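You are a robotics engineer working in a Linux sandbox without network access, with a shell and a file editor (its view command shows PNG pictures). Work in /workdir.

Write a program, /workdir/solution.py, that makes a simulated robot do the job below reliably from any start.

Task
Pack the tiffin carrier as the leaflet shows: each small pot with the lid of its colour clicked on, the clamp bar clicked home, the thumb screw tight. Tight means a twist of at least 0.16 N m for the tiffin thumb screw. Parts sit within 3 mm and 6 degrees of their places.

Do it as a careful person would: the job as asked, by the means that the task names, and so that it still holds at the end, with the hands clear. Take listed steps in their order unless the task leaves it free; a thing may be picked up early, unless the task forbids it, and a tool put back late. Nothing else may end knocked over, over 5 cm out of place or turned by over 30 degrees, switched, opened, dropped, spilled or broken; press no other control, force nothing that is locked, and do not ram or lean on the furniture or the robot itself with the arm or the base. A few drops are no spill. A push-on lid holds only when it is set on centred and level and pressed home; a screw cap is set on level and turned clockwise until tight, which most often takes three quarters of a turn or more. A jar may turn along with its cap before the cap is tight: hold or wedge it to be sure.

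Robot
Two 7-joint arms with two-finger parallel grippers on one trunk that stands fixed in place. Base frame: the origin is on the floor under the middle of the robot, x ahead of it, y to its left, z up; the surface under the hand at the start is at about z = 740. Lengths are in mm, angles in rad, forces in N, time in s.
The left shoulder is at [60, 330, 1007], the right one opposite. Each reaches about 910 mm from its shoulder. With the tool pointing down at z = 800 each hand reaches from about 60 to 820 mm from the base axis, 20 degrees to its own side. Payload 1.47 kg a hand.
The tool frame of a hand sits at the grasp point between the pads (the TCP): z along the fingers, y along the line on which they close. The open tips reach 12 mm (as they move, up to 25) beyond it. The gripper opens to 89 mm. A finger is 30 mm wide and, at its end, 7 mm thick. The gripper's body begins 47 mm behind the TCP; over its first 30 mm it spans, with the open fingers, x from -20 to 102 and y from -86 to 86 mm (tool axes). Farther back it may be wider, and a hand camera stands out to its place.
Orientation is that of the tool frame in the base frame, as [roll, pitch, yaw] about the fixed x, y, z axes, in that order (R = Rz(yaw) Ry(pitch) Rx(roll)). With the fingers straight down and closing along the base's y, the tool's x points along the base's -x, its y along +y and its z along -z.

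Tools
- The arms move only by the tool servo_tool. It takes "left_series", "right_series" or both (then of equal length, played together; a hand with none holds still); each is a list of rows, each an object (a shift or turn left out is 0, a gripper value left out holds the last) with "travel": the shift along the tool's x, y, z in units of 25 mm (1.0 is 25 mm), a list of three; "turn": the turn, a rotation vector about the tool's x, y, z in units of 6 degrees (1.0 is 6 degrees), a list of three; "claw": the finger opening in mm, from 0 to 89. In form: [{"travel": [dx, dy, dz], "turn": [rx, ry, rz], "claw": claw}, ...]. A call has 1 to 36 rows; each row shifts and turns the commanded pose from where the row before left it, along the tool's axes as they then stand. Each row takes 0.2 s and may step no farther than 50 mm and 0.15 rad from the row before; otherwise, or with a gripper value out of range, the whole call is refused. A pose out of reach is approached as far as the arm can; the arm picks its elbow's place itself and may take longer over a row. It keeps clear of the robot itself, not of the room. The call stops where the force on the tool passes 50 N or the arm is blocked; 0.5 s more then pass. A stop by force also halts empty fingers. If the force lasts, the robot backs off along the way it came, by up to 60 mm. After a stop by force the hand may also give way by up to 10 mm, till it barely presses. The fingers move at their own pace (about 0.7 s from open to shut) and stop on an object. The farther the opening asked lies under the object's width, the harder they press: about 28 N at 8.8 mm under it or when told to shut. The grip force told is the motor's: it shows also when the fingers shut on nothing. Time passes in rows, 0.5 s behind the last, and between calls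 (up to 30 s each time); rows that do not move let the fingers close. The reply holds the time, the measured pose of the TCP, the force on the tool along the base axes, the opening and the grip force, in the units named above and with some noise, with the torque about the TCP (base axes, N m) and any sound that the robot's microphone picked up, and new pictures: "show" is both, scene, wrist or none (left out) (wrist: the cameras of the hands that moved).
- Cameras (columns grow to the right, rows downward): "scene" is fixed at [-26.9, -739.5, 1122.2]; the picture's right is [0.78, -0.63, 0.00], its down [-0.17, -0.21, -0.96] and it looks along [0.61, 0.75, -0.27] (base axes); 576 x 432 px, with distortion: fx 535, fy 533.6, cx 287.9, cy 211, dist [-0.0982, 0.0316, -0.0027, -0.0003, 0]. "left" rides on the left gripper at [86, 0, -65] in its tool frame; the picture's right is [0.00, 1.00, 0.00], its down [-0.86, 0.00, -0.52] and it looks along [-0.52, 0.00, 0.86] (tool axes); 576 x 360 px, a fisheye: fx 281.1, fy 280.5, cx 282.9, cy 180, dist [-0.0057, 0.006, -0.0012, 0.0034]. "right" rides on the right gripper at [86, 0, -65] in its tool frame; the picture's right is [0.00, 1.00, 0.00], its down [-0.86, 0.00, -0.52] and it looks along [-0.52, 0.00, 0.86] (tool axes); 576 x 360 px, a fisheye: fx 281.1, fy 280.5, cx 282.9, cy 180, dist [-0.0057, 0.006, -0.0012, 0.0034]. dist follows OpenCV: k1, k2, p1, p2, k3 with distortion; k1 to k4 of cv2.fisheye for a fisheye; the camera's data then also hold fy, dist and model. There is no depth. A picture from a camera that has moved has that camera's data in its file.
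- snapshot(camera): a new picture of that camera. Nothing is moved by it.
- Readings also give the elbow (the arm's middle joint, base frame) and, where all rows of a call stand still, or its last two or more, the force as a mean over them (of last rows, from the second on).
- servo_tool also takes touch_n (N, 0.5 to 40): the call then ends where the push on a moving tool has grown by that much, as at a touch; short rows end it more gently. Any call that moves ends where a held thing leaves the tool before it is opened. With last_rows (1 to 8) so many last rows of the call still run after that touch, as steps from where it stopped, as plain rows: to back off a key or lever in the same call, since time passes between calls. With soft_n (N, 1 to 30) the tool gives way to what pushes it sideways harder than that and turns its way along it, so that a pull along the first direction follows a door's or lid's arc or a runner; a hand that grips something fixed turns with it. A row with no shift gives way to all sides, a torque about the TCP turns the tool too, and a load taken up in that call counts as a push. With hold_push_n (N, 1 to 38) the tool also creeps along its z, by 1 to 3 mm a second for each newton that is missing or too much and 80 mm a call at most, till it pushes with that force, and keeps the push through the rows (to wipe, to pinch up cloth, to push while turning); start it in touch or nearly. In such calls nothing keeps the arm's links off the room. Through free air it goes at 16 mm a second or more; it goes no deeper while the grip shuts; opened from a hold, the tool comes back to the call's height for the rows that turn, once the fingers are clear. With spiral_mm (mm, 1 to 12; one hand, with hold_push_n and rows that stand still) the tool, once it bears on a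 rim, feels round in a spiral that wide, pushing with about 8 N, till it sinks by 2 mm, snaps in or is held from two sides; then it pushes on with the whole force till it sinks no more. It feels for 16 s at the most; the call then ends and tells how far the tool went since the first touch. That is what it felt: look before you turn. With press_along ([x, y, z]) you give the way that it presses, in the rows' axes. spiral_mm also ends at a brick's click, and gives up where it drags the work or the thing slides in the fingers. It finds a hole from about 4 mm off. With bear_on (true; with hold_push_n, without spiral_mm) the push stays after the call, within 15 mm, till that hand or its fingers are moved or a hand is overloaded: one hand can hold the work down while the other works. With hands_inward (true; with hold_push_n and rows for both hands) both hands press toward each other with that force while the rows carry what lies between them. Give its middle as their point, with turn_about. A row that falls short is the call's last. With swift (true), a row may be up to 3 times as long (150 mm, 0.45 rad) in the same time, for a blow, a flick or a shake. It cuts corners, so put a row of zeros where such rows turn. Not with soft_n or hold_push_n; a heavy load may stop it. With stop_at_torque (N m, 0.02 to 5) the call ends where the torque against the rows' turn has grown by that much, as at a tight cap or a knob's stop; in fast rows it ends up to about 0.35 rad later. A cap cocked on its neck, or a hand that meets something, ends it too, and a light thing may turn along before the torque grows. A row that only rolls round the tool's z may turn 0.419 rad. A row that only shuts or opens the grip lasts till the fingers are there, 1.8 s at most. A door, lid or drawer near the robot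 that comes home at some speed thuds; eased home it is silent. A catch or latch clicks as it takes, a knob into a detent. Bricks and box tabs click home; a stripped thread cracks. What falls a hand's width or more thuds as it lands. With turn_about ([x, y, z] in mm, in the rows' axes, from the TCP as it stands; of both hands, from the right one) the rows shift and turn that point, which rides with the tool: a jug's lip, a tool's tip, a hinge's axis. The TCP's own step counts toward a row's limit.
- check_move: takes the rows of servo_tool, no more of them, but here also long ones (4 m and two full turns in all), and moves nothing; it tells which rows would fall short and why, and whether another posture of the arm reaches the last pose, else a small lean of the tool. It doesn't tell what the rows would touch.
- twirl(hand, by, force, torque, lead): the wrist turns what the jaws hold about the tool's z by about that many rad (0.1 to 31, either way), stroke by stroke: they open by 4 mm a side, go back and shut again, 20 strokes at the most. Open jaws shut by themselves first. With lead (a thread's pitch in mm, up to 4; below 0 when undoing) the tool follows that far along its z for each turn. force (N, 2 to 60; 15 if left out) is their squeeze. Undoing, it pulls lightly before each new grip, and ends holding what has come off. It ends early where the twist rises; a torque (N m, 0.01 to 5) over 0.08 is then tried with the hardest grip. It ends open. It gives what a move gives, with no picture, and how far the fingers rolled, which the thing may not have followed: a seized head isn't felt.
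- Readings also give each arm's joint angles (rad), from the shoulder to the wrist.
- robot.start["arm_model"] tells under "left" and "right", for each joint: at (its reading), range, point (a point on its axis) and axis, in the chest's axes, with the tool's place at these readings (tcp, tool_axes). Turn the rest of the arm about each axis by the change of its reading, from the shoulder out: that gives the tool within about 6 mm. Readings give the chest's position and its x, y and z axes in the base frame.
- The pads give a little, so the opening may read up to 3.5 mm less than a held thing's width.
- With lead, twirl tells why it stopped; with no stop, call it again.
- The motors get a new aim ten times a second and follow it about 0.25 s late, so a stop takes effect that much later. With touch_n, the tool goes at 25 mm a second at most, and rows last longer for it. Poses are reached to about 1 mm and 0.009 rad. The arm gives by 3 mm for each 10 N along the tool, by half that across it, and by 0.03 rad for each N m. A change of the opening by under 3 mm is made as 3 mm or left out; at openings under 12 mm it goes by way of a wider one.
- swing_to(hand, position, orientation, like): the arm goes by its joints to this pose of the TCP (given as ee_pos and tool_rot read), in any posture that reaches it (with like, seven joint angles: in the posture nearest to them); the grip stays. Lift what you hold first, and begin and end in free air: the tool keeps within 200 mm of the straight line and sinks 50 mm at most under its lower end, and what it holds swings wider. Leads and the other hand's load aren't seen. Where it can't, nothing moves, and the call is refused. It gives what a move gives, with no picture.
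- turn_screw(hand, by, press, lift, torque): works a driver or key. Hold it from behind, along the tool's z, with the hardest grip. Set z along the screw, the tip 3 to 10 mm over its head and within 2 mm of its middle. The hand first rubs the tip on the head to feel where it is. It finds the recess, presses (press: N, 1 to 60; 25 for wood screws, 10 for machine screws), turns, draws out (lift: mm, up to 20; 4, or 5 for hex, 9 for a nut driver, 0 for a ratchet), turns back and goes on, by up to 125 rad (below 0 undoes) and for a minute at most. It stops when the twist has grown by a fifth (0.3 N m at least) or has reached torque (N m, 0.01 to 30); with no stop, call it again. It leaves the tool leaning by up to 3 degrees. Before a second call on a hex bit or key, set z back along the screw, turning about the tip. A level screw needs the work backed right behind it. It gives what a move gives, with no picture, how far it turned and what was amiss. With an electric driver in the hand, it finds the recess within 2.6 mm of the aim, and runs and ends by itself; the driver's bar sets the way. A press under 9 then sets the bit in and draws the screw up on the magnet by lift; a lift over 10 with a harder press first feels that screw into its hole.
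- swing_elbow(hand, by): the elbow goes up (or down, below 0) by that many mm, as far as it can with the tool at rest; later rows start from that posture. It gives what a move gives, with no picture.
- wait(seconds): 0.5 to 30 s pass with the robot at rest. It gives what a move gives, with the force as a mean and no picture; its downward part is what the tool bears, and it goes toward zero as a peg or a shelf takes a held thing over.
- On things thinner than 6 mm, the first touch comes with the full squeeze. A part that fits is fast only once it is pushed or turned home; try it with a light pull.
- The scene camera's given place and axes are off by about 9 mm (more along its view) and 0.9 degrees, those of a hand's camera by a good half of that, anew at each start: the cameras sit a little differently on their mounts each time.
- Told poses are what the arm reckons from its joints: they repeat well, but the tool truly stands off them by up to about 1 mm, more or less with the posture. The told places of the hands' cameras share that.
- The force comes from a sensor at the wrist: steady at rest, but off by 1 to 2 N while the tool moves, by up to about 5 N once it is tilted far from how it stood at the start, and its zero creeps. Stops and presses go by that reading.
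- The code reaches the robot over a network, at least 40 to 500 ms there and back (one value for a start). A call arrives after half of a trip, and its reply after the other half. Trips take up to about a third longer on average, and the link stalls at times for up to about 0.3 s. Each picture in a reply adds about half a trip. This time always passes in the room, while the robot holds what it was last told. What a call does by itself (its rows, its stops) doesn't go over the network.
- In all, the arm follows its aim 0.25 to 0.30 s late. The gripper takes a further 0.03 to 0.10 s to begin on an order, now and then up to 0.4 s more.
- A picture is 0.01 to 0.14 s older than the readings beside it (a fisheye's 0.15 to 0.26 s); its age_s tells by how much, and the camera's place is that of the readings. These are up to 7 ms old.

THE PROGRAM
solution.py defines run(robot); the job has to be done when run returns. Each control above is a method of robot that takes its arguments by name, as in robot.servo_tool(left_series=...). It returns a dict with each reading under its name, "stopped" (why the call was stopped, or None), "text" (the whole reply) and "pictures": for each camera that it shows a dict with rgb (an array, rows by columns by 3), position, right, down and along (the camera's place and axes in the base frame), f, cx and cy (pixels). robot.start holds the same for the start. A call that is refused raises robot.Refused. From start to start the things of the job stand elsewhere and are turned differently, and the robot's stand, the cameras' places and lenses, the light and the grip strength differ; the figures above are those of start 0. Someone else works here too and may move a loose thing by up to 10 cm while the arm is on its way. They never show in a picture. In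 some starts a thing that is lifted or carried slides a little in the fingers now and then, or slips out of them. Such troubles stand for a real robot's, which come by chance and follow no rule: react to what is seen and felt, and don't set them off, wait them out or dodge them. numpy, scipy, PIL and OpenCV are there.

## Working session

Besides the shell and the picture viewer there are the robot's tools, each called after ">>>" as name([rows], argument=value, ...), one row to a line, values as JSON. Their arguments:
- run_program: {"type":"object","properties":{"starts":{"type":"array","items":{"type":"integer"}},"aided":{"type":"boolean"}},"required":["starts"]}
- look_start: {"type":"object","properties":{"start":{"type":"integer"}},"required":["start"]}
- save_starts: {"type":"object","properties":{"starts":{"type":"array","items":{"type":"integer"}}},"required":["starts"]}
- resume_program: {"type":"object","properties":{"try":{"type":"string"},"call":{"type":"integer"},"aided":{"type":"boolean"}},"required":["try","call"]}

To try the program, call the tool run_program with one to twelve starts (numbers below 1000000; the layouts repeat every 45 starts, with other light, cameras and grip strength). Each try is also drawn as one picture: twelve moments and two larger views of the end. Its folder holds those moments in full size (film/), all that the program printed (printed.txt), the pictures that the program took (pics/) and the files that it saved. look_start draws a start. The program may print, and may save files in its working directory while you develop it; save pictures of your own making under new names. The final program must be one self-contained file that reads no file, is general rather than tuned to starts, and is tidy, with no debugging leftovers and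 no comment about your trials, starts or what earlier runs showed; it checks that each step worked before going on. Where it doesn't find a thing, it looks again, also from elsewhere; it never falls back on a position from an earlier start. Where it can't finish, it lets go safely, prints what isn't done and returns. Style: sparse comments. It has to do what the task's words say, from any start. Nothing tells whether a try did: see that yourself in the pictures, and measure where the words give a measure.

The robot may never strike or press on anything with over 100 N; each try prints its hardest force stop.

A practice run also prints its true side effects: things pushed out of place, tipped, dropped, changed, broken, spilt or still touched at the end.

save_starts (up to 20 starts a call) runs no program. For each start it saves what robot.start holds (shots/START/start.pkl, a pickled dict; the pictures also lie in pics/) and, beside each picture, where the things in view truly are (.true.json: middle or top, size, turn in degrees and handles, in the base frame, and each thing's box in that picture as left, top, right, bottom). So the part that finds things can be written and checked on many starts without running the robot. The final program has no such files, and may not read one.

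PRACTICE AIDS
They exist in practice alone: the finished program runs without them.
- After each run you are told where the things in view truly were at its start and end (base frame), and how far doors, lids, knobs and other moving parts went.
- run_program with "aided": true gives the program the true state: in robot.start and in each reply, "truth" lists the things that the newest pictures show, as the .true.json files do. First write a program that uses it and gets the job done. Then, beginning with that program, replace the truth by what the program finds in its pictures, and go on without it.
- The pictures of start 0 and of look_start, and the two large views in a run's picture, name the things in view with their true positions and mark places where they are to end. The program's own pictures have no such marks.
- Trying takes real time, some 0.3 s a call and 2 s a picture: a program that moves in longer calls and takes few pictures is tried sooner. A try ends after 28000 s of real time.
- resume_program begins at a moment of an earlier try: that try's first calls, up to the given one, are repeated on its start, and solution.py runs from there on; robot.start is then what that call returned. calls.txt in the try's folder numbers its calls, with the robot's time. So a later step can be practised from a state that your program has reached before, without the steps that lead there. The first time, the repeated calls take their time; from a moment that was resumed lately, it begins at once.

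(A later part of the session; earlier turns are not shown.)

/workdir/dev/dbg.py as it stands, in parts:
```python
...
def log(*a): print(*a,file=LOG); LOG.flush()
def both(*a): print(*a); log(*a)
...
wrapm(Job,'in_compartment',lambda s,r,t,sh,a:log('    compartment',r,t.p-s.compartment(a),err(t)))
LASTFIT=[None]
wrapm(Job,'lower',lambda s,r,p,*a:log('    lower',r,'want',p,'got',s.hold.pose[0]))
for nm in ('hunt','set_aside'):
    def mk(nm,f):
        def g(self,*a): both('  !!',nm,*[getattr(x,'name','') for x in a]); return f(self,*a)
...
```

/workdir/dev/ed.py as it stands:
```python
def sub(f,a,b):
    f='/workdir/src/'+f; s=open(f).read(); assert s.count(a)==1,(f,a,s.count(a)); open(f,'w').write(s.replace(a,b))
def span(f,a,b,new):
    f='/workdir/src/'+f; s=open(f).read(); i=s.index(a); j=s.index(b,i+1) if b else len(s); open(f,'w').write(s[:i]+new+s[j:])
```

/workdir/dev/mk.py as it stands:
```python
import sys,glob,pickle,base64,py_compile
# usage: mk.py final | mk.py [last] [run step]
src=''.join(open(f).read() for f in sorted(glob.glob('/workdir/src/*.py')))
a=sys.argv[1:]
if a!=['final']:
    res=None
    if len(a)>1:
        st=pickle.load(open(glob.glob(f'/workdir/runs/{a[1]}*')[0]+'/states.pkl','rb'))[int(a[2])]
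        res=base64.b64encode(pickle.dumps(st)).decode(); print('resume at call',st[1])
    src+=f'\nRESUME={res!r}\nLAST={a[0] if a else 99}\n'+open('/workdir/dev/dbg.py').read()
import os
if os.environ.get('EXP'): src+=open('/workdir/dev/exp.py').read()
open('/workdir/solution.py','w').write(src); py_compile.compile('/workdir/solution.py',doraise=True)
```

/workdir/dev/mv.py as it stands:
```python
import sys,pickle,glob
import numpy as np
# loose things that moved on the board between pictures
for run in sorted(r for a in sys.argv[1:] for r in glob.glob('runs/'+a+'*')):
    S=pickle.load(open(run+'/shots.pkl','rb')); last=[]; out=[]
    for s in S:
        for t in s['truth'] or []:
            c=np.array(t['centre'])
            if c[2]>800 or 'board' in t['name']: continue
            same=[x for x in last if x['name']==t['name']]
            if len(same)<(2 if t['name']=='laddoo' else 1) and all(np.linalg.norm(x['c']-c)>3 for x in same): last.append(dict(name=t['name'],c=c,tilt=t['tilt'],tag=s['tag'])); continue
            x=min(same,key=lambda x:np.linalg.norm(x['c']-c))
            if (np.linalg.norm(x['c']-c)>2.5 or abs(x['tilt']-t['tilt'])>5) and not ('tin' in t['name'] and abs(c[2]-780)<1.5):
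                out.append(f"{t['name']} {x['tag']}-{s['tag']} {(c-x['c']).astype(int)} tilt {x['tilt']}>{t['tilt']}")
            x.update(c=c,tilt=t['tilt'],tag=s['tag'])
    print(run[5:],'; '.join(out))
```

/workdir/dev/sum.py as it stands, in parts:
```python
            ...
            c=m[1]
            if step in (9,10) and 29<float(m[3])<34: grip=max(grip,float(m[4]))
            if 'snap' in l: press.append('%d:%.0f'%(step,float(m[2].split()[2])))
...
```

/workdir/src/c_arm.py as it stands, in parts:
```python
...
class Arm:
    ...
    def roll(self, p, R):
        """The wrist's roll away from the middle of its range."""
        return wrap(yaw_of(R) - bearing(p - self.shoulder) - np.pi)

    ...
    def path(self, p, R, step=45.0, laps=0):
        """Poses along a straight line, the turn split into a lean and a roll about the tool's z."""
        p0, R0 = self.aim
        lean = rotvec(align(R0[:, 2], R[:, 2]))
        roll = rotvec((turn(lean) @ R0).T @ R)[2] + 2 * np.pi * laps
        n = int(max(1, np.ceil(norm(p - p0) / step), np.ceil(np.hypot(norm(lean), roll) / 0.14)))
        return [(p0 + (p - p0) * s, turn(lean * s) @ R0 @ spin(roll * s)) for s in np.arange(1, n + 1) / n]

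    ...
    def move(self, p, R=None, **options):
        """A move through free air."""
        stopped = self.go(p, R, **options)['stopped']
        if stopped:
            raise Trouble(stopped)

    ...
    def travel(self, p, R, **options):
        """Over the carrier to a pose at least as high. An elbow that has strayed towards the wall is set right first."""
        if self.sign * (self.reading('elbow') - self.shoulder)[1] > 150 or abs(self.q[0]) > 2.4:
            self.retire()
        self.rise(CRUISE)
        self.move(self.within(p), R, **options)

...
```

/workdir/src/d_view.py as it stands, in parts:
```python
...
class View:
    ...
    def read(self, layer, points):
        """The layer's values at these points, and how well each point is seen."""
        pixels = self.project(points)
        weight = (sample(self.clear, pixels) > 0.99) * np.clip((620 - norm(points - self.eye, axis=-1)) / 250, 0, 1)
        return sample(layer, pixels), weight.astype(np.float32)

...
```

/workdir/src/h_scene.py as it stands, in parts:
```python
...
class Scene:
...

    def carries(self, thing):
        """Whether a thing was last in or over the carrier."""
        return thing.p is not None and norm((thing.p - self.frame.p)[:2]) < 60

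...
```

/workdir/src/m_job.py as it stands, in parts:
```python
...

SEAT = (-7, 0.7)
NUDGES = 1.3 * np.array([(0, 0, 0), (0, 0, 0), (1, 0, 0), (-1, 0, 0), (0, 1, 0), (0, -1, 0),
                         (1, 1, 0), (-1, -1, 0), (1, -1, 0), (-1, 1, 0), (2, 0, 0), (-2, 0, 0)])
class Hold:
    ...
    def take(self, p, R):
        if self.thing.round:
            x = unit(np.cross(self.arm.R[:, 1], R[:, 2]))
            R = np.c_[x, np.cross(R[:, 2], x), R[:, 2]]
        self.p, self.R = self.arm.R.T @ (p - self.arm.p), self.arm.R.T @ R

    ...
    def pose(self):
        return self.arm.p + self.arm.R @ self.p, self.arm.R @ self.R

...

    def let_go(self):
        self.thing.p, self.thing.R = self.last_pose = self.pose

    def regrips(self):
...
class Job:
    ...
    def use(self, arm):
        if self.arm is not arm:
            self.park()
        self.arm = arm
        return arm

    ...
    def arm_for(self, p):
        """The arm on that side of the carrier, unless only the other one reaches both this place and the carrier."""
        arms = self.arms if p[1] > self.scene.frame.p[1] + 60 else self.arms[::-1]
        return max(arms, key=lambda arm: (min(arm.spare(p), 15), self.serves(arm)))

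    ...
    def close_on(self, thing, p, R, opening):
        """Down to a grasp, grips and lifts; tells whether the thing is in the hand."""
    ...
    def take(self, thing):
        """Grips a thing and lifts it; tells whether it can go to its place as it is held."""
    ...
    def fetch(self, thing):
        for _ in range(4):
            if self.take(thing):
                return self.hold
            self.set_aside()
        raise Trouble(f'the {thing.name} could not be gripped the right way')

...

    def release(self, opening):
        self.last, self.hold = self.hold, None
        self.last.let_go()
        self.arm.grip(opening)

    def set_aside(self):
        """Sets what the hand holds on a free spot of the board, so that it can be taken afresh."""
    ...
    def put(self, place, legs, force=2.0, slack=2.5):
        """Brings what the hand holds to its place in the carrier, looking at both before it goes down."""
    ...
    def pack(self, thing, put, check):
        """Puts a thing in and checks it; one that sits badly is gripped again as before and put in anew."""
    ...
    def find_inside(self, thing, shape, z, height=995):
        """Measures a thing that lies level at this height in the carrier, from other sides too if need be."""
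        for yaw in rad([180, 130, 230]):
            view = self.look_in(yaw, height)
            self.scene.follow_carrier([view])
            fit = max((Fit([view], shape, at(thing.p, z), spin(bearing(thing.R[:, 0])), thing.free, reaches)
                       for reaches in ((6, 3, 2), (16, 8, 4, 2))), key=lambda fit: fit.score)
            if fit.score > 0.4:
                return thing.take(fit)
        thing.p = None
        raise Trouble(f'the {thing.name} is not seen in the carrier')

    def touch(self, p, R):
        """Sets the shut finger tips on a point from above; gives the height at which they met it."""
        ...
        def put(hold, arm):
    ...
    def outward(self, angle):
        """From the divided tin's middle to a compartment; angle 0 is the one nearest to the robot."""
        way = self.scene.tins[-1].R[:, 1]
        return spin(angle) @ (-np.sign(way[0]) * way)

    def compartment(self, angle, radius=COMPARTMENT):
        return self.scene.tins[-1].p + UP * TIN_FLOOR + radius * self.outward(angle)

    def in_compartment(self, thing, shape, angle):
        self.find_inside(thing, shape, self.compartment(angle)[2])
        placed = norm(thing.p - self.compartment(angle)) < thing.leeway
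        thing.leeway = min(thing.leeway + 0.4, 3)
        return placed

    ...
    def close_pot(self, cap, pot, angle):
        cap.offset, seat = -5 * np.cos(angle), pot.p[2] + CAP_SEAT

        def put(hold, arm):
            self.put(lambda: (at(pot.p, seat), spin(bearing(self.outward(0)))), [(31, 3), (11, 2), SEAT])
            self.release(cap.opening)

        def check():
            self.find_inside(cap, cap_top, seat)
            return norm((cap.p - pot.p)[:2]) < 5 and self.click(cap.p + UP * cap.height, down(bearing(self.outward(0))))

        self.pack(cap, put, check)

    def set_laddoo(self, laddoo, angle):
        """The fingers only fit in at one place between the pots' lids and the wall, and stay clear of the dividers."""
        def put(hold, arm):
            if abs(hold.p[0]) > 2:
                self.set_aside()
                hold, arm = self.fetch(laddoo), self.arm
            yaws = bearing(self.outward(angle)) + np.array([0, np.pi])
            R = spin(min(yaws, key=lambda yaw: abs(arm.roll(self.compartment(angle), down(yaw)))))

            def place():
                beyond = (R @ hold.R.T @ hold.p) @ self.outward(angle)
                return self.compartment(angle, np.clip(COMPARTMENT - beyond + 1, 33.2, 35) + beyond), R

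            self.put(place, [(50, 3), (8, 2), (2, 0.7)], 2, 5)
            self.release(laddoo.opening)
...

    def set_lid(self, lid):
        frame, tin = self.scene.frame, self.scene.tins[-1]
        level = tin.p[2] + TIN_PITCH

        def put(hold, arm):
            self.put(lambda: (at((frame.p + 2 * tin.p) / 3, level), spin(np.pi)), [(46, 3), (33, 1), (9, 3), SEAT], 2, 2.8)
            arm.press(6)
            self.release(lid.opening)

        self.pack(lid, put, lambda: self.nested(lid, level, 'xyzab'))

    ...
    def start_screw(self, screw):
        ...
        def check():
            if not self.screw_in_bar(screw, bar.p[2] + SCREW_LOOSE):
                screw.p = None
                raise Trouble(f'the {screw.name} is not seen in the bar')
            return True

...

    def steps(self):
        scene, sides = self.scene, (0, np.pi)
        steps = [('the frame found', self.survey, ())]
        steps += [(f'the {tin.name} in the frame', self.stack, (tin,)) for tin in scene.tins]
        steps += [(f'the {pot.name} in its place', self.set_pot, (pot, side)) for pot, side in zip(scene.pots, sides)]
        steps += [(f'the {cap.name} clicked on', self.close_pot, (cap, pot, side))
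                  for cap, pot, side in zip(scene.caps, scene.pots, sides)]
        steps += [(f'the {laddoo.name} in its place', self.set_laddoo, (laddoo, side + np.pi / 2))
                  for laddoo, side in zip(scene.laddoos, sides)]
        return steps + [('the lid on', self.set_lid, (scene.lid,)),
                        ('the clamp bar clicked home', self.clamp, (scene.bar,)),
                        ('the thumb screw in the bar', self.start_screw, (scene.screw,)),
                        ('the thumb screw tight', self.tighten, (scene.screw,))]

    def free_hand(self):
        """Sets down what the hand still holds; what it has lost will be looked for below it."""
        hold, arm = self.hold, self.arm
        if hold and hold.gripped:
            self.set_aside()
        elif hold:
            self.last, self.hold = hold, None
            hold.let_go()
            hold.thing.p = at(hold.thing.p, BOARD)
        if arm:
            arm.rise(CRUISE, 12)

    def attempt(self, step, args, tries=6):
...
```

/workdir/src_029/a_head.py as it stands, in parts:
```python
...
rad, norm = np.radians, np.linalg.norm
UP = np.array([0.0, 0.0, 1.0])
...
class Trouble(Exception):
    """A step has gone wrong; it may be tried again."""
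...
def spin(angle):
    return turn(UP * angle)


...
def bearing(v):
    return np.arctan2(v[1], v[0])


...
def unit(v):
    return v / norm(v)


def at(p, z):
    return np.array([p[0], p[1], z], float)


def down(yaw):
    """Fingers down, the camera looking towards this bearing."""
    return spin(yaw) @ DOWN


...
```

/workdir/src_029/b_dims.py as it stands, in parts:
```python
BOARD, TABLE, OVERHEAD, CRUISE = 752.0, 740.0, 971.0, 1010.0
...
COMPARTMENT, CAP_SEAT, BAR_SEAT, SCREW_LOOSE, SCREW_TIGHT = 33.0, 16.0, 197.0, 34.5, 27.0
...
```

```bash
cd /workdir && cat > /tmp/e.py <<'E'
import sys; sys.path.insert(0,'/workdir/dev')
from ed import *
sub('m_job.py',"""        self.pack(cap, put, check)

""","""        self.pack(cap, put, check)

    def centre_pot(self, cap, angle):
        \"\"\"Draws a closed pot that has strayed back to its place, with the finger tips on its lid.\"\"\"
        arm = self.use(self.arm_for(cap.p))
        for _ in range(4):
            self.find_inside(cap, cap_top, cap.p[2])
            off = at(self.compartment(angle) - cap.p, 0)
            if norm(off) < 1.3:
                return
            self.touch(cap.p + UP * cap.height, down(bearing(self.outward(0))))
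            arm.move(arm.p + off - UP * 0.5, step=0.6)
            arm.move(arm.p + UP * 15, step=5)
        raise Trouble(f'the pot with the {cap.name} does not stay in its place')

""")
E
python3 /tmp/e.py; cat > dev/exp.py <<'E'

def rel(job):
    t=TRUTH['divided tin'][0]['centre']
    return ' '.join('%s %s'%(n[:4],(np.array(x['centre'])-t)[:2])+(' t%d'%x['tilt']) for n in ('pickle pot lid','chutney pot lid','laddoo') for x in TRUTH[n] if x['centre'][2]>880)
def experiment(job):
    s=job.scene
    for cap,pot,a in zip(s.caps,s.pots,(0,np.pi)):
        job.close_pot(cap,pot,a); job.find_inside(cap,cap_top,cap.p[2]); both('clicked',(cap.p-job.compartment(a))[:2],rel(job))
    arm=job.arm
    for cap,a in zip(s.caps,(0,np.pi)):
        for off in ([0,2.5,0],[-2,0,0],None):
            if off is None: job.find_inside(cap,cap_top,cap.p[2]); off=at(job.compartment(a)-cap.p,0)
            before=cap.p
            job.touch(cap.p+UP*cap.height,down(bearing(job.outward(0)))); p0=arm.p
            arm.move(arm.p+off-UP*0.5,step=0.6); f=arm.force; p1=arm.p
            arm.move(arm.p+UP*15,step=5)
            job.find_inside(cap,cap_top,cap.p[2]); both('drag',np.array(off)[:2],'hand',p1-p0,'F',f,'moved',(cap.p-before)[:2],'now',(cap.p-job.compartment(a))[:2],rel(job))
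    for laddoo,angle in zip(s.laddoos,(np.pi/2,3*np.pi/2)):
        job.fetch(laddoo); arm=job.arm
        for k,h in enumerate((16,16,16,16,16)):
            hold=job.hold
            yaws = bearing(job.outward(angle)) + np.array([0, np.pi])
            R = spin(min(yaws, key=lambda yaw: abs(arm.roll(job.compartment(angle), down(yaw)))))
            job.put(lambda:(job.compartment(angle),R),[(50,3),(h+4,2),(h,0.7)],2,h+3)
            got=hold.pose[0]; job.release(laddoo.opening)
            job.find_inside(laddoo,laddoo_shape,job.compartment(angle)[2])
            both('drop',hold.p,'from',got-job.compartment(angle),'to',(laddoo.p-job.compartment(angle))[:2],rel(job))
            if k<4:
                hand,axes=hold.hand(at(job.compartment(angle,34),laddoo.p[2]),R)
                arm.travel(at(hand,CRUISE),axes,claw=laddoo.opening)
                if not job.close_on(laddoo,hand,axes,laddoo.opening): both('no regrip'); break
                arm.move(arm.p+UP*25,step=4)
        s.pack(laddoo)
_steps2=Job.steps
def steps2(job):
    _steps2(job); return [('exp',experiment,(job,))]
Job.steps=steps2
Job.attempt.__defaults__=(1,)
E
EXP=1 python3 dev/mk.py 99 034_start13 7
```

```text
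resume at call 185
```

>>> resume_program(try="034_start13", call=185, aided=true)

```text
start 13: the program ran to its end; ended at 973 s after 284 calls; force stops 0; side effects: none; picture: runs/035_start13/film.png
truly, at the start (base frame, mm): rice tin middle [506.0, 270.0, 774.0], turned 169.0 degrees; dal tin middle [549.0, 442.0, 774.0], turned -171.0 degrees; egg curry tin middle [327.0, 483.0, 772.0], turned -143.0 degrees; divided tin middle [310.0, 169.0, 774.0], turned 93.0 degrees; chutney pot middle [290.0, -233.0, 764.0], turned -109.0 degrees; laddoo middle [311.0, -388.0, 768.0], turned 1.0 degrees; pickle pot middle [257.0, -122.0, 764.0], turned 87.0 degrees; laddoo middle [350.0, -252.0, 768.0], turned -114.0 degrees; tiffin lid middle [513.0, -146.0, 765.0], turned -86.0 degrees; chutney pot lid middle [265.0, 46.0, 758.0], turned 98.0 degrees; pickle pot lid middle [409.0, -367.0, 758.0], turned 11.0 degrees; tiffin clamp bar middle [485.0, -305.0, 770.0], turned -90.0 degrees; tiffin thumb screw middle [254.0, -363.0, 767.0], turned 92.0 degrees; tiffin frame middle [450.0, 40.0, 856.0], turned -90.0 degrees; tiffin parts board middle [400.0, 40.0, 757.0], turned -90.0 degrees
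truly, at the end (base frame, mm): rice tin middle [448.0, 38.0, 780.0], turned 89.0 degrees; dal tin middle [448.0, 37.0, 820.0], turned -91.0 degrees; egg curry tin middle [448.0, 37.0, 860.0], turned 89.0 degrees; divided tin middle [448.0, 37.0, 900.0], turned 90.0 degrees; chutney pot middle [480.0, 35.0, 895.0], turned -126.0 degrees; laddoo middle [448.0, 70.0, 899.0], turned 73.0 degrees; pickle pot middle [412.0, 34.0, 895.0], turned 66.0 degrees; laddoo middle [447.0, 2.0, 899.0], turned -39.0 degrees; tiffin lid middle [513.0, -146.0, 765.0], turned -86.0 degrees; chutney pot lid middle [480.0, 35.0, 904.0], turned 39.0 degrees; pickle pot lid middle [412.0, 34.0, 904.0], turned 11.0 degrees; tiffin clamp bar middle [485.0, -305.0, 770.0], turned -90.0 degrees; tiffin thumb screw middle [256.0, -362.0, 767.0], turned 21.0 degrees
clicked [-0.5 -2.4] pick [-35.  -3.] t0
clicked [ 0.5 -2.3] pick [-35.  -2.] t0 chut [33. -2.] t0
drag [0.  2.5] hand [-0.1  2.8 -0.2] F [-0.3 -0.3  2.4] moved [-0.3  1.9] now [-0.3 -0.8] pick [-35.   0.] t0 chut [33. -2.] t0
drag [-2  0] hand [-2.5 -0.1  0.2] F [ 0.4 -0.6  0.4] moved [-1.3 -0.1] now [-1.7 -0.6] pick [-36.   0.] t0 chut [33. -2.] t0
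drag [1.7 0.5] hand [ 2.   0.4 -0.1] F [ 0.  -0.8  2.1] moved [0.6 0.6] now [-1.1  0.1] pick [-35.   1.] t0 chut [33. -2.] t0
drag [0.  2.5] hand [ 0.3  2.6 -0.1] F [-0.4 -0.6  1.5] moved [0.3 1.6] now [ 0.7 -0.6] pick [-35.   1.] t0 chut [33.  0.] t0
drag [-2  0] hand [-1.7 -0.7 -0.1] F [ 0.  -0.1  0.4] moved [-1.3 -0.5] now [-0.8 -1.1] pick [-35.   1.] t0 chut [32. -1.] t0
drag [0.8 1.2] hand [0.5 1.5 0.1] F [-0.7 -0.9  2.1] moved [0.3 0.4] now [-0.7 -0.7] pick [-35.   1.] t0 chut [32. -1.] t0
drop [-0.6  0.1 36.7] from [ 0.8 -0.3 14.9] to [1.  0.1] pick [-35.   1.] t0 chut [32. -1.] t0 ladd [  1. -32.] t0
drop [ 1.4  0.2 37.3] from [ 0.5  1.3 16. ] to [0.6 0.5] pick [-35.   0.] t0 chut [32.  0.] t0 ladd [  0. -33.] t0
drop [ 0.7  0.  38.3] from [-0.4  0.8 15.7] to [-0.8  1.3] pick [-34.  -1.] t0 chut [33. -1.] t0 ladd [  0. -31.] t0
no regrip
drop [ 0.   0.2 37.3] from [-0.1  0.7 16.7] to [0.2 0.8] pick [-36.  -3.] t0 chut [32. -2.] t0 ladd [ 0. 34.] t0 ladd [ -1. -34.] t0
drop [ 0.6  0.3 36.8] from [ 0.1  0.7 15.9] to [-0.1 -0.1] pick [-36.  -2.] t0 chut [32. -2.] t0 ladd [ 0. 33.] t0 ladd [ -1. -34.] t0
drop [-0.2  0.2 36.7] from [ 0.4  0.7 16.5] to [ 0.2 -0. ] pick [-36.  -2.] t0 chut [32. -2.] t0 ladd [ 0. 33.] t0 ladd [ -1. -34.] t0
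drop [-0.8  0.2 36.8] from [ 0.4  0.3 15.8] to [ 0.5 -0.2] pick [-36.  -2.] t0 chut [32. -2.] t0 ladd [ 0. 33.] t0 ladd [ -1. -34.] t0
drop [-0.9  0.2 36.9] from [-0.   1.1 15.9] to [0.1 0.1] pick [-36.  -3.] t0 chut [32. -2.] t0 ladd [ 0. 33.] t0 ladd [ -1. -35.] t0
steps done 0 calls 469 shots 42 606s
```

```bash
cd /workdir && cat > /tmp/e.py <<'E'
import sys; sys.path.insert(0,'/workdir/dev')
from ed import *
span('m_job.py',"    def centre_pot(self","    def set_lid(self",'''        self.centre_pot(cap, angle)

    def centre_pot(self, cap, angle):
        """Draws a closed pot that has strayed back to its place, with the finger tips on its lid."""
        arm = self.arm
        for leeway in (1.2, 1.4, 1.7, 2.0, 2.4):
            self.find_inside(cap, cap_top, self.compartment(angle)[2] + CAP_SEAT)
            off = at(self.compartment(angle) - cap.p, 0)
            if norm(off) < leeway:
                return
            self.touch(cap.p + UP * cap.height, down(bearing(self.outward(0))))
            arm.move(arm.p + off + 0.8 * unit(off) - UP * 0.5, step=0.6)
            arm.move(arm.p + UP * 15, step=5)
        raise Trouble(f'the pot with the {cap.name} does not stay in its place')

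    def set_laddoo(self, laddoo, angle):
        """The fingers hardly fit in between the pots' lids, so they open just above them."""
        def put(hold, arm):
            if abs(hold.p[0]) > 2.5:
                self.set_aside()
                hold, arm = self.fetch(laddoo), self.arm
            yaws = bearing(self.outward(angle)) + np.array([0, np.pi])
            R = spin(min(yaws, key=lambda yaw: abs(arm.roll(self.compartment(angle), down(yaw)))))

            def place():
                beyond = (R @ hold.R.T @ hold.p) @ self.outward(angle)
                return self.compartment(angle, min(COMPARTMENT, 34.3 + beyond)) + UP * CAP_SEAT, R

            self.put(place, [(34, 3), (4, 2), (0, 0.7)], 2, 4)
            self.release(laddoo.opening, CAP_SEAT)

        self.pack(laddoo, put, lambda: self.in_compartment(laddoo, laddoo_shape, angle))

''')
sub('m_job.py',"        self.pack(cap, put, check)\n\n","        self.pack(cap, put, check)\n")
E
python3 /tmp/e.py; grep -n "def close_pot" -A22 src/m_job.py
```

```text
419:    def close_pot(self, cap, pot, angle):
420-        cap.offset, seat = -5 * np.cos(angle), pot.p[2] + CAP_SEAT
421-
422-        def put(hold, arm):
423-            self.put(lambda: (at(pot.p, seat), spin(bearing(self.outward(0)))), [(31, 3), (11, 2), SEAT])
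424-            self.release(cap.opening)
425-
426-        def check():
427-            self.find_inside(cap, cap_top, seat)
428-            return norm((cap.p - pot.p)[:2]) < 5 and self.click(cap.p + UP * cap.height, down(bearing(self.outward(0))))
429-
430-        self.pack(cap, put, check)
431-        self.centre_pot(cap, angle)
432-
433-    def centre_pot(self, cap, angle):
434-        """Draws a closed pot that has strayed back to its place, with the finger tips on its lid."""
435-        arm = self.arm
436-        for leeway in (1.2, 1.4, 1.7, 2.0, 2.4):
437-            self.find_inside(cap, cap_top, self.compartment(angle)[2] + CAP_SEAT)
438-            off = at(self.compartment(angle) - cap.p, 0)
439-            if norm(off) < leeway:
440-                return
441-            self.touch(cap.p + UP * cap.height, down(bearing(self.outward(0))))
```

```bash
cd /workdir && cat > /tmp/e.py <<'E'
import sys; sys.path.insert(0,'/workdir/dev')
from ed import *
span('m_job.py',"        self.centre_pot(cap, angle)\n","    def set_laddoo(self",'''
    def centre_pots(self):
        """Draws closed pots that have strayed back to their places, with the finger tips on their lids."""
        arm = self.arm
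        for cap, angle in zip(self.scene.caps, SIDES):
            for leeway in (1.2, 1.4, 1.7, 2.0, 2.4):
                self.find_inside(cap, cap_top, self.compartment(angle)[2] + CAP_SEAT)
                off = at(self.compartment(angle) - cap.p, 0)
                if norm(off) < leeway:
                    break
                self.touch(cap.p + UP * cap.height, down(bearing(self.outward(0))))
                arm.move(arm.p + off + 0.8 * unit(off) - UP * 0.5, step=0.6)
                arm.move(arm.p + UP * 15, step=5)
            else:
                raise Trouble(f'the pot with the {cap.name} does not stay in its place')

''')
sub('m_job.py',"SEAT = (-7, 0.7)\n","SEAT, SIDES = (-7, 0.7), (0, np.pi)\n")
span('m_job.py',"    def steps(self):","    def free_hand(self):",'''    def steps(self):
        scene = self.scene
        return [('the frame found', self.survey, ()),
                *((f'the {tin.name} in the frame', self.stack, (tin,)) for tin in scene.tins),
                *((f'the {pot.name} in its compartment', self.set_pot, (pot, side)) for pot, side in zip(scene.pots, SIDES)),
                *((f'the {cap.name} clicked on', self.close_pot, (cap, pot, side))
                  for cap, pot, side in zip(scene.caps, scene.pots, SIDES)),
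                ('the closed pots in their places', self.centre_pots, ()),
                *((f'the {laddoo.name} in its place', self.set_laddoo, (laddoo, side + np.pi / 2))
                  for laddoo, side in zip(scene.laddoos, SIDES)),
                ('the pots checked again', self.centre_pots, ()),
                ('the lid on', self.set_lid, (scene.lid,)),
                ('the clamp bar clicked home', self.clamp, (scene.bar,)),
                ('the thumb screw in the bar', self.start_screw, (scene.screw,)),
                ('the thumb screw tight', self.tighten, (scene.screw,))]

''')
sub('m_job.py',"""                return thing.take(fit)
        thing.p = None
""","""                return thing.take(fit)
        self.scene.lose(thing)
""")
sub('m_job.py',"""            thing.p = None
            raise Trouble(f'the {thing.name} is not seen in the frame')""","""            scene.lose(thing)
            raise Trouble(f'the {thing.name} is not seen in the frame')""")
sub('m_job.py',"                screw.p = None\n","                self.scene.lose(screw)\n")
sub('h_scene.py',"    def carries(self, thing):","""    def lose(self, thing):
        if thing in self.loose:
            thing.p = None

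    def carries(self, thing):""")
sub('m_job.py',"""    def let_go(self):
        self.thing.p, self.thing.R = self.last_pose = self.pose
""","""    def let_go(self, drop=0.0):
        p, R = self.pose
        self.thing.p, self.thing.R = self.last_pose = p - UP * drop, R
""")
sub('m_job.py',"""    def release(self, opening):
        self.last, self.hold = self.hold, None
        self.last.let_go()
""","""    def release(self, opening, drop=0.0):
        self.last, self.hold = self.hold, None
        self.last.let_go(drop)
""")
E
python3 /tmp/e.py; sed -i 's/if step in (9,10)/if step in (10,11)/' dev/sum.py
python3 - <<'E'
s=open('/workdir/dev/dbg.py').read()
s=s.replace("LASTFIT=[None]\n","LASTFIT=[None]\nwrapm(Job,'touch',lambda s,r,p,R:log('    touch',p,'met %.1f'%r))\nwrapm(Job,'find_inside',lambda s,r,t,*a:isinstance(t,Cap) and log('    capoff',t.name,(t.p-s.compartment(0 if 'pickle' in t.name else np.pi))[:2]))\n")
open('/workdir/dev/dbg.py','w').write(s)
E
python3 dev/mk.py; grep -h "T0\.[12]\|T-0\.[12]" runs/034_start5/log.txt | tail -3 | cut -c1-150; for r in runs/034*; do awk '/twirl.*twist/{f=1} f' $r/log.txt | grep -o "T-\?0\.[0-9]*" | head -14 | tr '\n' ' '; echo; done
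```

```text
  c423 r servo n3  p [499.2  90.  994.5] yaw 117 lean 0 F [ 0.7 -0.3 -0.1] T0.20 w 28.9 28.0 q7 1.9 E191,-205,1243  
  c424 r servo n3  p [499.2  90.  994.5] yaw 116 lean 0 F [ 0.8 -0.4 -0.2] T0.20 w 28.9 27.7 q7 1.9 E191,-205,1243  
  c425 r servo n3  p [499.2  90.  994.5] yaw 115 lean 0 F [ 0.7 -0.5 -0.1] T0.22 w 28.9 27.8 q7 1.9 E191,-205,1243  
T0.03 T0.04 T0.24 T0.24 T0.26 T0.04 T0.04 T0.04 T0.05 T0.05 T0.04 T0.04 T0.04 
T0.00 T0.02 T0.18 T0.18 T0.19 T0.20 T0.20 T0.22 T0.00 T-0.01 T0.00 T0.00 T-0.01 T0.00 
T0.02 T0.02 T0.26 T0.02 T0.01 T0.01 T0.01 T0.02 T0.03 T0.03 T0.01 
T0.00 T0.01 T0.17 T0.17 T0.19 T0.18 T0.20 T0.20 T0.22 T0.00 T-0.01 T0.00 T-0.01 T-0.01 
T0.02 T0.02 T0.18 T0.22 T0.24 T0.02 T0.01 T0.01 T0.02 T0.02 T0.02 T0.01 T0.02 
```

>>> run_program(starts=[16,17,18,19,58], aided=true)

```text
start 16: the program ran to its end; ended at 1257 s after 648 calls; force stops 0; side effects: none; picture: runs/036_start16/film.png
truly, at the start (base frame, mm): rice tin middle [516.0, 309.0, 774.0], turned -153.0 degrees; dal tin middle [461.0, 505.0, 774.0], turned -67.0 degrees; egg curry tin middle [294.0, 480.0, 774.0], turned 85.0 degrees; divided tin middle [320.0, 315.0, 774.0], turned -90.0 degrees; chutney pot middle [275.0, -64.0, 764.0], turned 14.0 degrees; laddoo middle [433.0, -186.0, 768.0], turned 145.0 degrees; pickle pot middle [398.0, -113.0, 764.0], turned 88.0 degrees; laddoo middle [239.0, 17.0, 768.0], turned 15.0 degrees; tiffin lid middle [514.0, -22.0, 765.0], turned 5.0 degrees; chutney pot lid middle [269.0, 194.0, 758.0], turned 122.0 degrees; pickle pot lid middle [411.0, 19.0, 758.0], turned 87.0 degrees; tiffin clamp bar middle [485.0, -205.0, 770.0], turned -90.0 degrees; tiffin thumb screw middle [368.0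, -227.0, 767.0], turned 115.0 degrees; tiffin frame middle [450.0, 140.0, 856.0], turned -90.0 degrees; tiffin parts board middle [400.0, 140.0, 757.0], turned -90.0 degrees; tiffin leaflet middle [763.0, 124.0, 873.0], turned -87.0 degrees
truly, at the end (base frame, mm): rice tin middle [448.0, 140.0, 780.0], turned -90.0 degrees; dal tin middle [449.0, 139.0, 820.0], turned 89.0 degrees; egg curry tin middle [449.0, 139.0, 860.0], turned 88.0 degrees; divided tin middle [449.0, 139.0, 900.0], turned -90.0 degrees; chutney pot middle [481.0, 138.0, 895.0], turned -35.0 degrees; laddoo middle [448.0, 172.0, 899.0], turned -144.0 degrees; pickle pot middle [415.0, 139.0, 895.0], turned 87.0 degrees; laddoo middle [448.0, 106.0, 899.0], turned 45.0 degrees; tiffin lid middle [449.0, 138.0, 931.0], turned -25.0 degrees; chutney pot lid middle [481.0, 138.0, 904.0], turned 61.0 degrees; pickle pot lid middle [415.0, 139.0, 904.0], turned 176.0 degrees; tiffin clamp bar middle [449.0, 140.0, 957.0], turned -90.0 degrees; tiffin thumb screw middle [370.0, -226.0, 767.0], turned 25.0 degrees; tiffin frame middle [449.0, 140.0, 856.0], turned -91.0 degrees; tiffin parts board middle [400.0, 140.0, 757.0], turned -90.0 degrees
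  !! hunt divided tin
  !! TROUBLE 411 the thumb screw could not be gripped
Trouble: the thumb screw could not be gripped
  !! TROUBLE 453 the thumb screw could not be gripped
Trouble: the thumb screw could not be gripped
  !! TROUBLE 504 the thumb screw could not be gripped
Trouble: the thumb screw could not be gripped
  !! TROUBLE 556 the thumb screw could not be gripped
Trouble: the thumb screw could not be gripped
  !! TROUBLE 608 the thumb screw could not be gripped
Trouble: the thumb screw could not be gripped
  !! TROUBLE 646 the thumb screw could not be gripped
Trouble: the thumb screw could not be gripped
Not done: the thumb screw in the bar; the thumb screw tight
steps done 15 calls 648 shots 192 1176s

start 17: the program ran to its end; ended at 1202 s after 571 calls; force stops 0; side effects: none; picture: runs/036_start17/film.png
truly, at the start (base frame, mm): rice tin middle [498.0, 257.0, 774.0], turned 14.0 degrees; dal tin middle [531.0, 478.0, 774.0], turned -109.0 degrees; egg curry tin middle [337.0, 457.0, 774.0], turned 92.0 degrees; divided tin middle [318.0, 206.0, 774.0], turned 89.0 degrees; chutney pot middle [280.0, -165.0, 764.0], turned -158.0 degrees; laddoo middle [348.0, -179.0, 768.0], turned 12.0 degrees; pickle pot middle [249.0, -309.0, 764.0], turned 77.0 degrees; laddoo middle [275.0, 54.0, 768.0], turned -39.0 degrees; tiffin lid middle [554.0, -73.0, 765.0], turned 28.0 degrees; chutney pot lid middle [396.0, -89.0, 758.0], turned -48.0 degrees; pickle pot lid middle [418.0, -215.0, 758.0], turned 30.0 degrees; tiffin clamp bar middle [485.0, -255.0, 770.0], turned -90.0 degrees; tiffin thumb screw middle [416.0, -293.0, 767.0], turned -127.0 degrees; tiffin frame middle [450.0, 90.0, 856.0], turned -90.0 degrees;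 tiffin parts board middle [400.0, 90.0, 757.0], turned -90.0 degrees
truly, at the end (base frame, mm): rice tin middle [448.0, 89.0, 780.0], turned 90.0 degrees; dal tin middle [447.0, 89.0, 820.0], turned -90.0 degrees; egg curry tin middle [447.0, 89.0, 860.0], turned 90.0 degrees; divided tin middle [448.0, 89.0, 900.0], turned 90.0 degrees; tiffin lid middle [448.0, 88.0, 931.0], turned -12.0 degrees; tiffin clamp bar middle [448.0, 90.0, 957.0], turned -90.0 degrees; tiffin thumb screw middle [448.0, 90.0, 964.0], turned 98.0 degrees
  !! TROUBLE 332 stopped in row 5 (right hand): the held thing left the tool; the commanded pose is now the measured 
Trouble: stopped in row 5 (right hand): the held thing left the tool; the commanded pose is now the measured one
  !! TROUBLE 513 the thumb screw does not go into its place
Trouble: the thumb screw does not go into its place
  !! set_aside
steps done 17 calls 571 shots 122 1379s

start 18: the program ran to its end; ended at 1273 s after 540 calls; force stops 0; side effects: none; picture: runs/036_start18/film.png
truly, at the start (base frame, mm): rice tin middle [535.0, 215.0, 774.0], turned -90.0 degrees; dal tin middle [599.0, 404.0, 774.0], turned -25.0 degrees; egg curry tin middle [391.0, 422.0, 774.0], turned 92.0 degrees; divided tin middle [340.0, 109.0, 774.0], turned 7.0 degrees; chutney pot middle [308.0, -327.0, 764.0], turned 64.0 degrees; laddoo middle [297.0, -386.0, 768.0], turned -141.0 degrees; pickle pot middle [437.0, -146.0, 764.0], turned -17.0 degrees; laddoo middle [302.0, -217.0, 768.0], turned -6.0 degrees; tiffin lid middle [535.0, -140.0, 765.0], turned -90.0 degrees; chutney pot lid middle [296.0, -143.0, 758.0], turned 57.0 degrees; pickle pot lid middle [445.0, -342.0, 758.0], turned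 -133.0 degrees; tiffin clamp bar middle [535.0, -305.0, 770.0], turned -90.0 degrees; tiffin thumb screw middle [485.0, -284.0, 767.0], turned -149.0 degrees; tiffin frame middle [500.0, 40.0, 856.0], turned -90.0 degrees; tiffin parts board middle [450.0, 40.0, 757.0], turned -90.0 degrees; tiffin leaflet middle [750.0, -90.0, 873.0], turned -93.0 degrees
truly, at the end (base frame, mm): rice tin middle [500.0, 40.0, 780.0], turned 88.0 degrees; dal tin middle [499.0, 40.0, 820.0], turned -92.0 degrees; egg curry tin middle [500.0, 40.0, 860.0], turned 88.0 degrees; divided tin middle [499.0, 40.0, 900.0], turned 88.0 degrees; tiffin lid middle [499.0, 40.0, 931.0], turned -110.0 degrees; tiffin clamp bar middle [500.0, 40.0, 957.0], turned -92.0 degrees; tiffin thumb screw middle [500.0, 40.0, 964.0], turned 84.0 degrees
  !! TROUBLE 277 stopped in row 5 (right hand): the held thing left the tool; the commanded pose is now the measured 
Trouble: stopped in row 5 (right hand): the held thing left the tool; the commanded pose is now the measured one
  !! TROUBLE 480 the thumb screw does not go into its place
Trouble: the thumb screw does not go into its place
  !! set_aside
steps done 17 calls 540 shots 115 1430s

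start 19: the program ran to its end; ended at 832 s after 430 calls; force stops 0; side effects: none; picture: runs/036_start19/film.png
truly, at the start (base frame, mm): rice tin middle [485.0, 265.0, 774.0], turned -90.0 degrees; dal tin middle [514.0, 503.0, 774.0], turned -126.0 degrees; egg curry tin middle [319.0, 505.0, 774.0], turned 124.0 degrees; divided tin middle [316.0, 317.0, 774.0], turned -175.0 degrees; chutney pot middle [343.0, 106.0, 764.0], turned 37.0 degrees; laddoo middle [428.0, -335.0, 768.0], turned -47.0 degrees; pickle pot middle [298.0, 32.0, 764.0], turned -108.0 degrees; laddoo middle [261.0, -428.0, 757.0], turned -179.0 degrees; tiffin lid middle [511.0, -87.0, 765.0], turned -69.0 degrees; chutney pot lid middle [241.0, 29.0, 758.0], turned 96.0 degrees; pickle pot lid middle [346.0, -139.0, 758.0], turned 78.0 degrees; tiffin clamp bar middle [485.0, -255.0, 770.0], turned -90.0 degrees; tiffin thumb screw middle [366.0, -62.0, 767.0], turned -78.0 degrees; tiffin frame middle [450.0, 90.0, 856.0], turned -90.0 degrees; tiffin leaflet middle [720.0, 91.0, 873.0], turned -91.0 degrees; tiffin parts board middle [400.0, 90.0, 757.0], turned -90.0 degrees
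truly, at the end (base frame, mm): rice tin middle [450.0, 90.0, 780.0], turned -92.0 degrees; dal tin middle [451.0, 90.0, 820.0], turned -92.0 degrees; egg curry tin middle [451.0, 89.0, 860.0], turned -92.0 degrees; divided tin middle [451.0, 90.0, 900.0], turned -92.0 degrees; laddoo middle [451.0, 57.0, 899.0], turned 43.0 degrees; pickle pot middle [417.0, 91.0, 895.0], turned -100.0 degrees; laddoo middle [442.0, 127.0, 900.0], turned -110.0 degrees; tiffin lid middle [511.0, -87.0, 765.0], turned -69.0 degrees; chutney pot lid middle [484.0, 90.0, 904.0], turned 34.0 degrees; pickle pot lid middle [417.0, 91.0, 904.0], turned 55.0 degrees; tiffin clamp bar middle [485.0, -255.0, 770.0], turned -90.0 degrees; tiffin thumb screw middle [369.0, -62.0, 767.0], turned 11.0 degrees
  !! set_aside
  !! TROUBLE 372 the second laddoo could not be gripped again
Trouble: the second laddoo could not be gripped again
  !! TROUBLE 383 the second laddoo could not be gripped again
Trouble: the second laddoo could not be gripped again
  !! TROUBLE 394 the second laddoo could not be gripped again
Trouble: the second laddoo could not be gripped again
  !! TROUBLE 405 the second laddoo could not be gripped again
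Trouble: the second laddoo could not be gripped again
  !! TROUBLE 416 the second laddoo could not be gripped again
Trouble: the second laddoo could not be gripped again
  !! TROUBLE 427 the second laddoo could not be gripped again
Trouble: the second laddoo could not be gripped again
Not done: the second laddoo in its place; the pots checked again; the lid on; the clamp bar clicked home; the thumb screw in the bar; the thumb screw tight
steps done 11 calls 430 shots 90 836s

start 58: the program ran to its end; ended at 1049 s after 448 calls; force stops 0; side effects: none; picture: runs/036_start58/film.png
truly, at the start (base frame, mm): rice tin middle [506.0, 270.0, 774.0], turned 169.0 degrees; dal tin middle [549.0, 442.0, 774.0], turned -171.0 degrees; egg curry tin middle [327.0, 483.0, 772.0], turned -143.0 degrees; divided tin middle [310.0, 169.0, 774.0], turned 93.0 degrees; chutney pot middle [290.0, -233.0, 764.0], turned -109.0 degrees; laddoo middle [311.0, -388.0, 768.0], turned 1.0 degrees; pickle pot middle [257.0, -122.0, 764.0], turned 87.0 degrees; laddoo middle [350.0, -252.0, 768.0], turned -114.0 degrees; tiffin lid middle [513.0, -146.0, 765.0], turned -86.0 degrees; chutney pot lid middle [265.0, 46.0, 758.0], turned 98.0 degrees; pickle pot lid middle [409.0, -367.0, 758.0], turned 11.0 degrees; tiffin clamp bar middle [485.0, -305.0, 770.0], turned -90.0 degrees; tiffin thumb screw middle [253.0, -363.0, 767.0], turned 92.0 degrees; tiffin frame middle [450.0, 40.0, 856.0], turned -90.0 degrees; tiffin parts board middle [400.0, 40.0, 757.0], turned -90.0 degrees; tiffin leaflet middle [795.0, 60.0, 873.0], turned -91.0 degrees
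truly, at the end (base frame, mm): rice tin middle [449.0, 37.0, 780.0], turned 89.0 degrees; dal tin middle [449.0, 37.0, 820.0], turned -91.0 degrees; egg curry tin middle [448.0, 37.0, 860.0], turned 88.0 degrees; divided tin middle [449.0, 37.0, 900.0], turned 89.0 degrees; chutney pot middle [482.0, 35.0, 895.0], turned -129.0 degrees; laddoo middle [449.0, 5.0, 899.0], turned 75.0 degrees; pickle pot middle [414.0, 38.0, 895.0], turned 97.0 degrees; laddoo middle [450.0, 72.0, 899.0], turned -36.0 degrees; tiffin lid middle [448.0, 37.0, 931.0], turned -106.0 degrees; chutney pot lid middle [482.0, 35.0, 904.0], turned 41.0 degrees; pickle pot lid middle [414.0, 38.0, 904.0], turned 10.0 degrees; tiffin clamp bar middle [449.0, 39.0, 957.0], turned -91.0 degrees; tiffin thumb screw middle [449.0, 39.0, 964.0], turned -77.0 degrees
steps done 17 calls 448 shots 100 1222s
```

```bash
cd /workdir && python3 dev/sum.py 036 | cut -c1-600; python3 dev/mv.py 036; awk '/STEP 15/{f=1} f' runs/036_start16/log.txt | grep -v shot | cut -c1-165 | head -34
```

```text
036_start16 grip 5 snap 7:23 8:14 14:18 | 3:gone@102(divid) 4:gone@131(divid) 4:hunt@131 15:TROUBLE@411 15:gone@420(thumb) 15:TROUBLE@453 15:TROUBLE@504 15:TROUBLE@556 15:TROUBLE@608 15:gone@612(thumb) 15:TROUBLE@646
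036_start17 grip 5 snap 7:22 8:22 14:15 | 5:reach@152 5:reach@153 5:reach@154 5:reach@155 5:reach@164 5:reach@165 5:reach@166 5:reach@167 11:heard: thud'] 11:TROUBLE@332 11:gone@334(secon) 11:near[0.9 1.5 0.] 14:blocked@402 15:gone@429(thumb) 15:blocked@447 15:blocked@453 15:blocked@459 15:blocked@465 15:blocked@471 15:blocked@477 15:blocked@483 15:blocked@489 15:blocked@495 15:blocked@501 15:blocked@507 15:blocked@513 15:TROUBLE@513 15:aside@513
036_start18 grip 5 snap 7:14 8:18 14:17 | 10:heard: thud'] 10:TROUBLE@277 10:gone@279(first) 10:off@299 15:blocked@436 15:blocked@440 15:blocked@444 15:blocked@448 15:blocked@452 15:blocked@456 15:blocked@460 15:blocked@464 15:blocked@468 15:blocked@472 15:blocked@476 15:blocked@480 15:TROUBLE@480 15:aside@480
036_start19 grip 24 snap 7:24 8:19 | 1:gone@54(rice) 6:aside@188 10:off@321 11:holderr@353[0.2 -2.4 -1.5] 11:off@364 11:TROUBLE@372 11:off@375 11:TROUBLE@383 11:off@386 11:TROUBLE@394 11:off@397 11:TROUBLE@405 11:off@408 11:TROUBLE@416 11:off@419 11:TROUBLE@427
036_start58 grip 5 snap 7:20 8:26 14:10 | 1:blocked@67 5:gone@159(pickl) 11:holderr@329[-0.3 -2.1 -0.] 11:near[0.7 1.6 0.] 14:blocked@383
036_start16 divided tin c129-c131 [76 -8  0] tilt 0>0
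036_start17 tiffin thumb screw c53-c60 [ 2 -2  0] tilt 90>90; laddoo c325-c334 [23 72  0] tilt 0>0; tiffin thumb screw c435-c527 [-116  472    0] tilt 90>90
036_start18 laddoo c269-c279 [34 64  0] tilt 0>0; tiffin thumb screw c423-c494 [-111  425    0] tilt 90>90
036_start19 rice tin c52-c54 [23 52  0] tilt 0>0; tiffin thumb screw c61-c68 [3 0 0] tilt 90>90; chutney pot c181-c198 [-62   2   0] tilt 0>0
036_start58 pickle pot c157-c159 [71 70  0] tilt 0>0
STEP 15 the thumb screw in the bar
     grasp thumb screw [ 377.4 -249.8  783.1] yaw -66 lean 15 False room -7.1
  c390 r servo n9  p [ 376.3 -249.9 1008.6] yaw -66 lean 0 F [-0.5  0.4 -0.1] T-0.01 w 41.3 0.0 q7 -1.7 E-33,-364,1287  
  c391 r servo n1 {'show': 'wrist'} p [ 376.3 -250.  1008.6] yaw -66 lean 0 F [-0.4  0.  -0.2] T-0.01 w 41.3 0.0 q7 -1.7 E-33,-364,1287  
    take thumb screw [ 374.1 -237.9  766.8] err [-0.3 -0.8 -0.2] dyaw 0.0 tilt 90/90 sc 0.64 n 205
     grasp thumb screw [ 376.7 -244.4  785.6] yaw 112 lean 0 True room -8.5
     grasp thumb screw [ 376.7 -244.4  785.6] yaw 112 lean 0 True room -8.5
  c392 r servo n23  p [ 376.8 -244.1 1011.4] yaw 112 lean 0 F [ 0.  -0.2 -0.4] T-0.01 w 41.3 0.0 q7 1.2 E-50,-270,1277  
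  c393 r servo n1 {'show': 'wrist'} p [ 376.8 -244.3 1011.3] yaw 112 lean 0 F [-0.3  0.1 -0.1] T-0.01 w 41.3 0.2 q7 1.2 E-49,-271,1277  
    take thumb screw [ 376.3 -240.5  768.4] err [ 1.5 -4.6 -3.5] dyaw 0.0 tilt 66/90 sc 0.76 n 155
     grasp thumb screw [ 382.4 -253.4  782.4] yaw 115 lean -25 True room -3.8
     grasp thumb screw [ 382.4 -253.4  782.4] yaw 115 lean -25 True room -3.8
  c394 r servo n1  p [ 382.6 -253.2 1010.8] yaw 116 lean 0 F [-0.3  0.2  0.2] T-0.02 w 41.3 0.0 q7 1.1 E-42,-274,1281  
  c395 r servo n1 {'show': 'wrist'} p [ 382.4 -253.4 1010.6] yaw 116 lean 0 F [-0.2  0.1 -0.2] T-0.02 w 41.3 0.1 q7 1.1 E-42,-274,1281  
    take thumb screw [ 374.5 -237.6  766.8] err [-0.2 -0.6 -0.2] dyaw 0.0 tilt 90/90 sc 0.58 n 205
     grasp thumb screw [ 377.2 -244.1  785.6] yaw 113 lean 0 True room -8.4
     grasp thumb screw [ 377.2 -244.1  785.6] yaw 113 lean 0 True room -8.4
  c396 r servo n1  p [ 377.4 -244.5 1010.1] yaw 113 lean 0 F [-0.3  0.  -0.2] T0.00 w 41.3 0.0 q7 1.2 E-49,-272,1277  
  c397 r servo n1 {'show': 'wrist'} p [ 377.4 -244.4 1010. ] yaw 113 lean 0 F [-0.4 -0.1  0. ] T0.00 w 41.3 0.3 q7 1.2 E-49,-272,1277  
    take thumb screw [ 375.9 -240.3  768.4] err [ 1.4 -4.3 -3.5] dyaw 0.0 tilt 66/90 sc 0.62 n 155
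     grasp thumb screw [ 381.7 -253.3  782.4] yaw 114 lean -25 True room -4.5
     grasp thumb screw [ 381.7 -253.3  782.4] yaw 114 lean -25 True room -4.5
  c398 r servo n1  p [ 381.9 -253.5 1010.1] yaw 114 lean 0 F [-0.6  0.  -0.2] T-0.01 w 41.3 0.0 q7 1.2 E-42,-274,1281  
  c399 r servo n1 {'show': 'wrist'} p [ 382.  -253.5 1010. ] yaw 114 lean 0 F [-0.7  0.   0. ] T0.00 w 41.3 0.1 q7 1.2 E-43,-274,1281  
    take thumb screw [ 374.8 -237.6  766.8] err [ 0.1 -0.5 -0.2] dyaw 0.0 tilt 90/90 sc 0.61 n 205
     grasp thumb screw [ 377.6 -244.   785.6] yaw 113 lean 0 True room -8.1
     grasp thumb screw [ 377.6 -244.   785.6] yaw 113 lean 0 True room -8.1
  c400 r servo n1  p [ 377.5 -243.8 1010.3] yaw 113 lean 0 F [-0.3  0.  -0.2] T-0.01 w 41.3 0.1 q7 1.2 E-48,-272,1279  
  c401 r servo n1 {'show': 'wrist'} p [ 377.4 -244.1 1010.2] yaw 113 lean 0 F [-0.2 -0.3 -0.2] T-0.01 w 41.3 0.1 q7 1.2 E-48,-272,1279  
    take thumb screw [ 374.9 -237.8  766.8] err [-0.7 -1.2 -0.2] dyaw 0.0 tilt 90/90 sc 0.54 n 205
     grasp thumb screw [ 373.3 -234.9  786.5] yaw 118 lean 30 True room -6.8
     grasp thumb screw [ 373.3 -234.9  786.5] yaw 118 lean 30 True room -6.8
  c402 r servo n1  p [ 373.3 -234.5 1010.2] yaw 118 lean 0 F [-0.3 -0.2 -0.2] T-0.02 w 41.3 0.1 q7 1.1 E-51,-276,1277  
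  c403 r servo n1 {'show': 'wrist'} p [ 373.4 -234.6 1010.2] yaw 118 lean 0 F [-0.5 -0.1 -0.2] T-0.01 w 41.3 0.0 q7 1.1 E-51,-276,1277  
```

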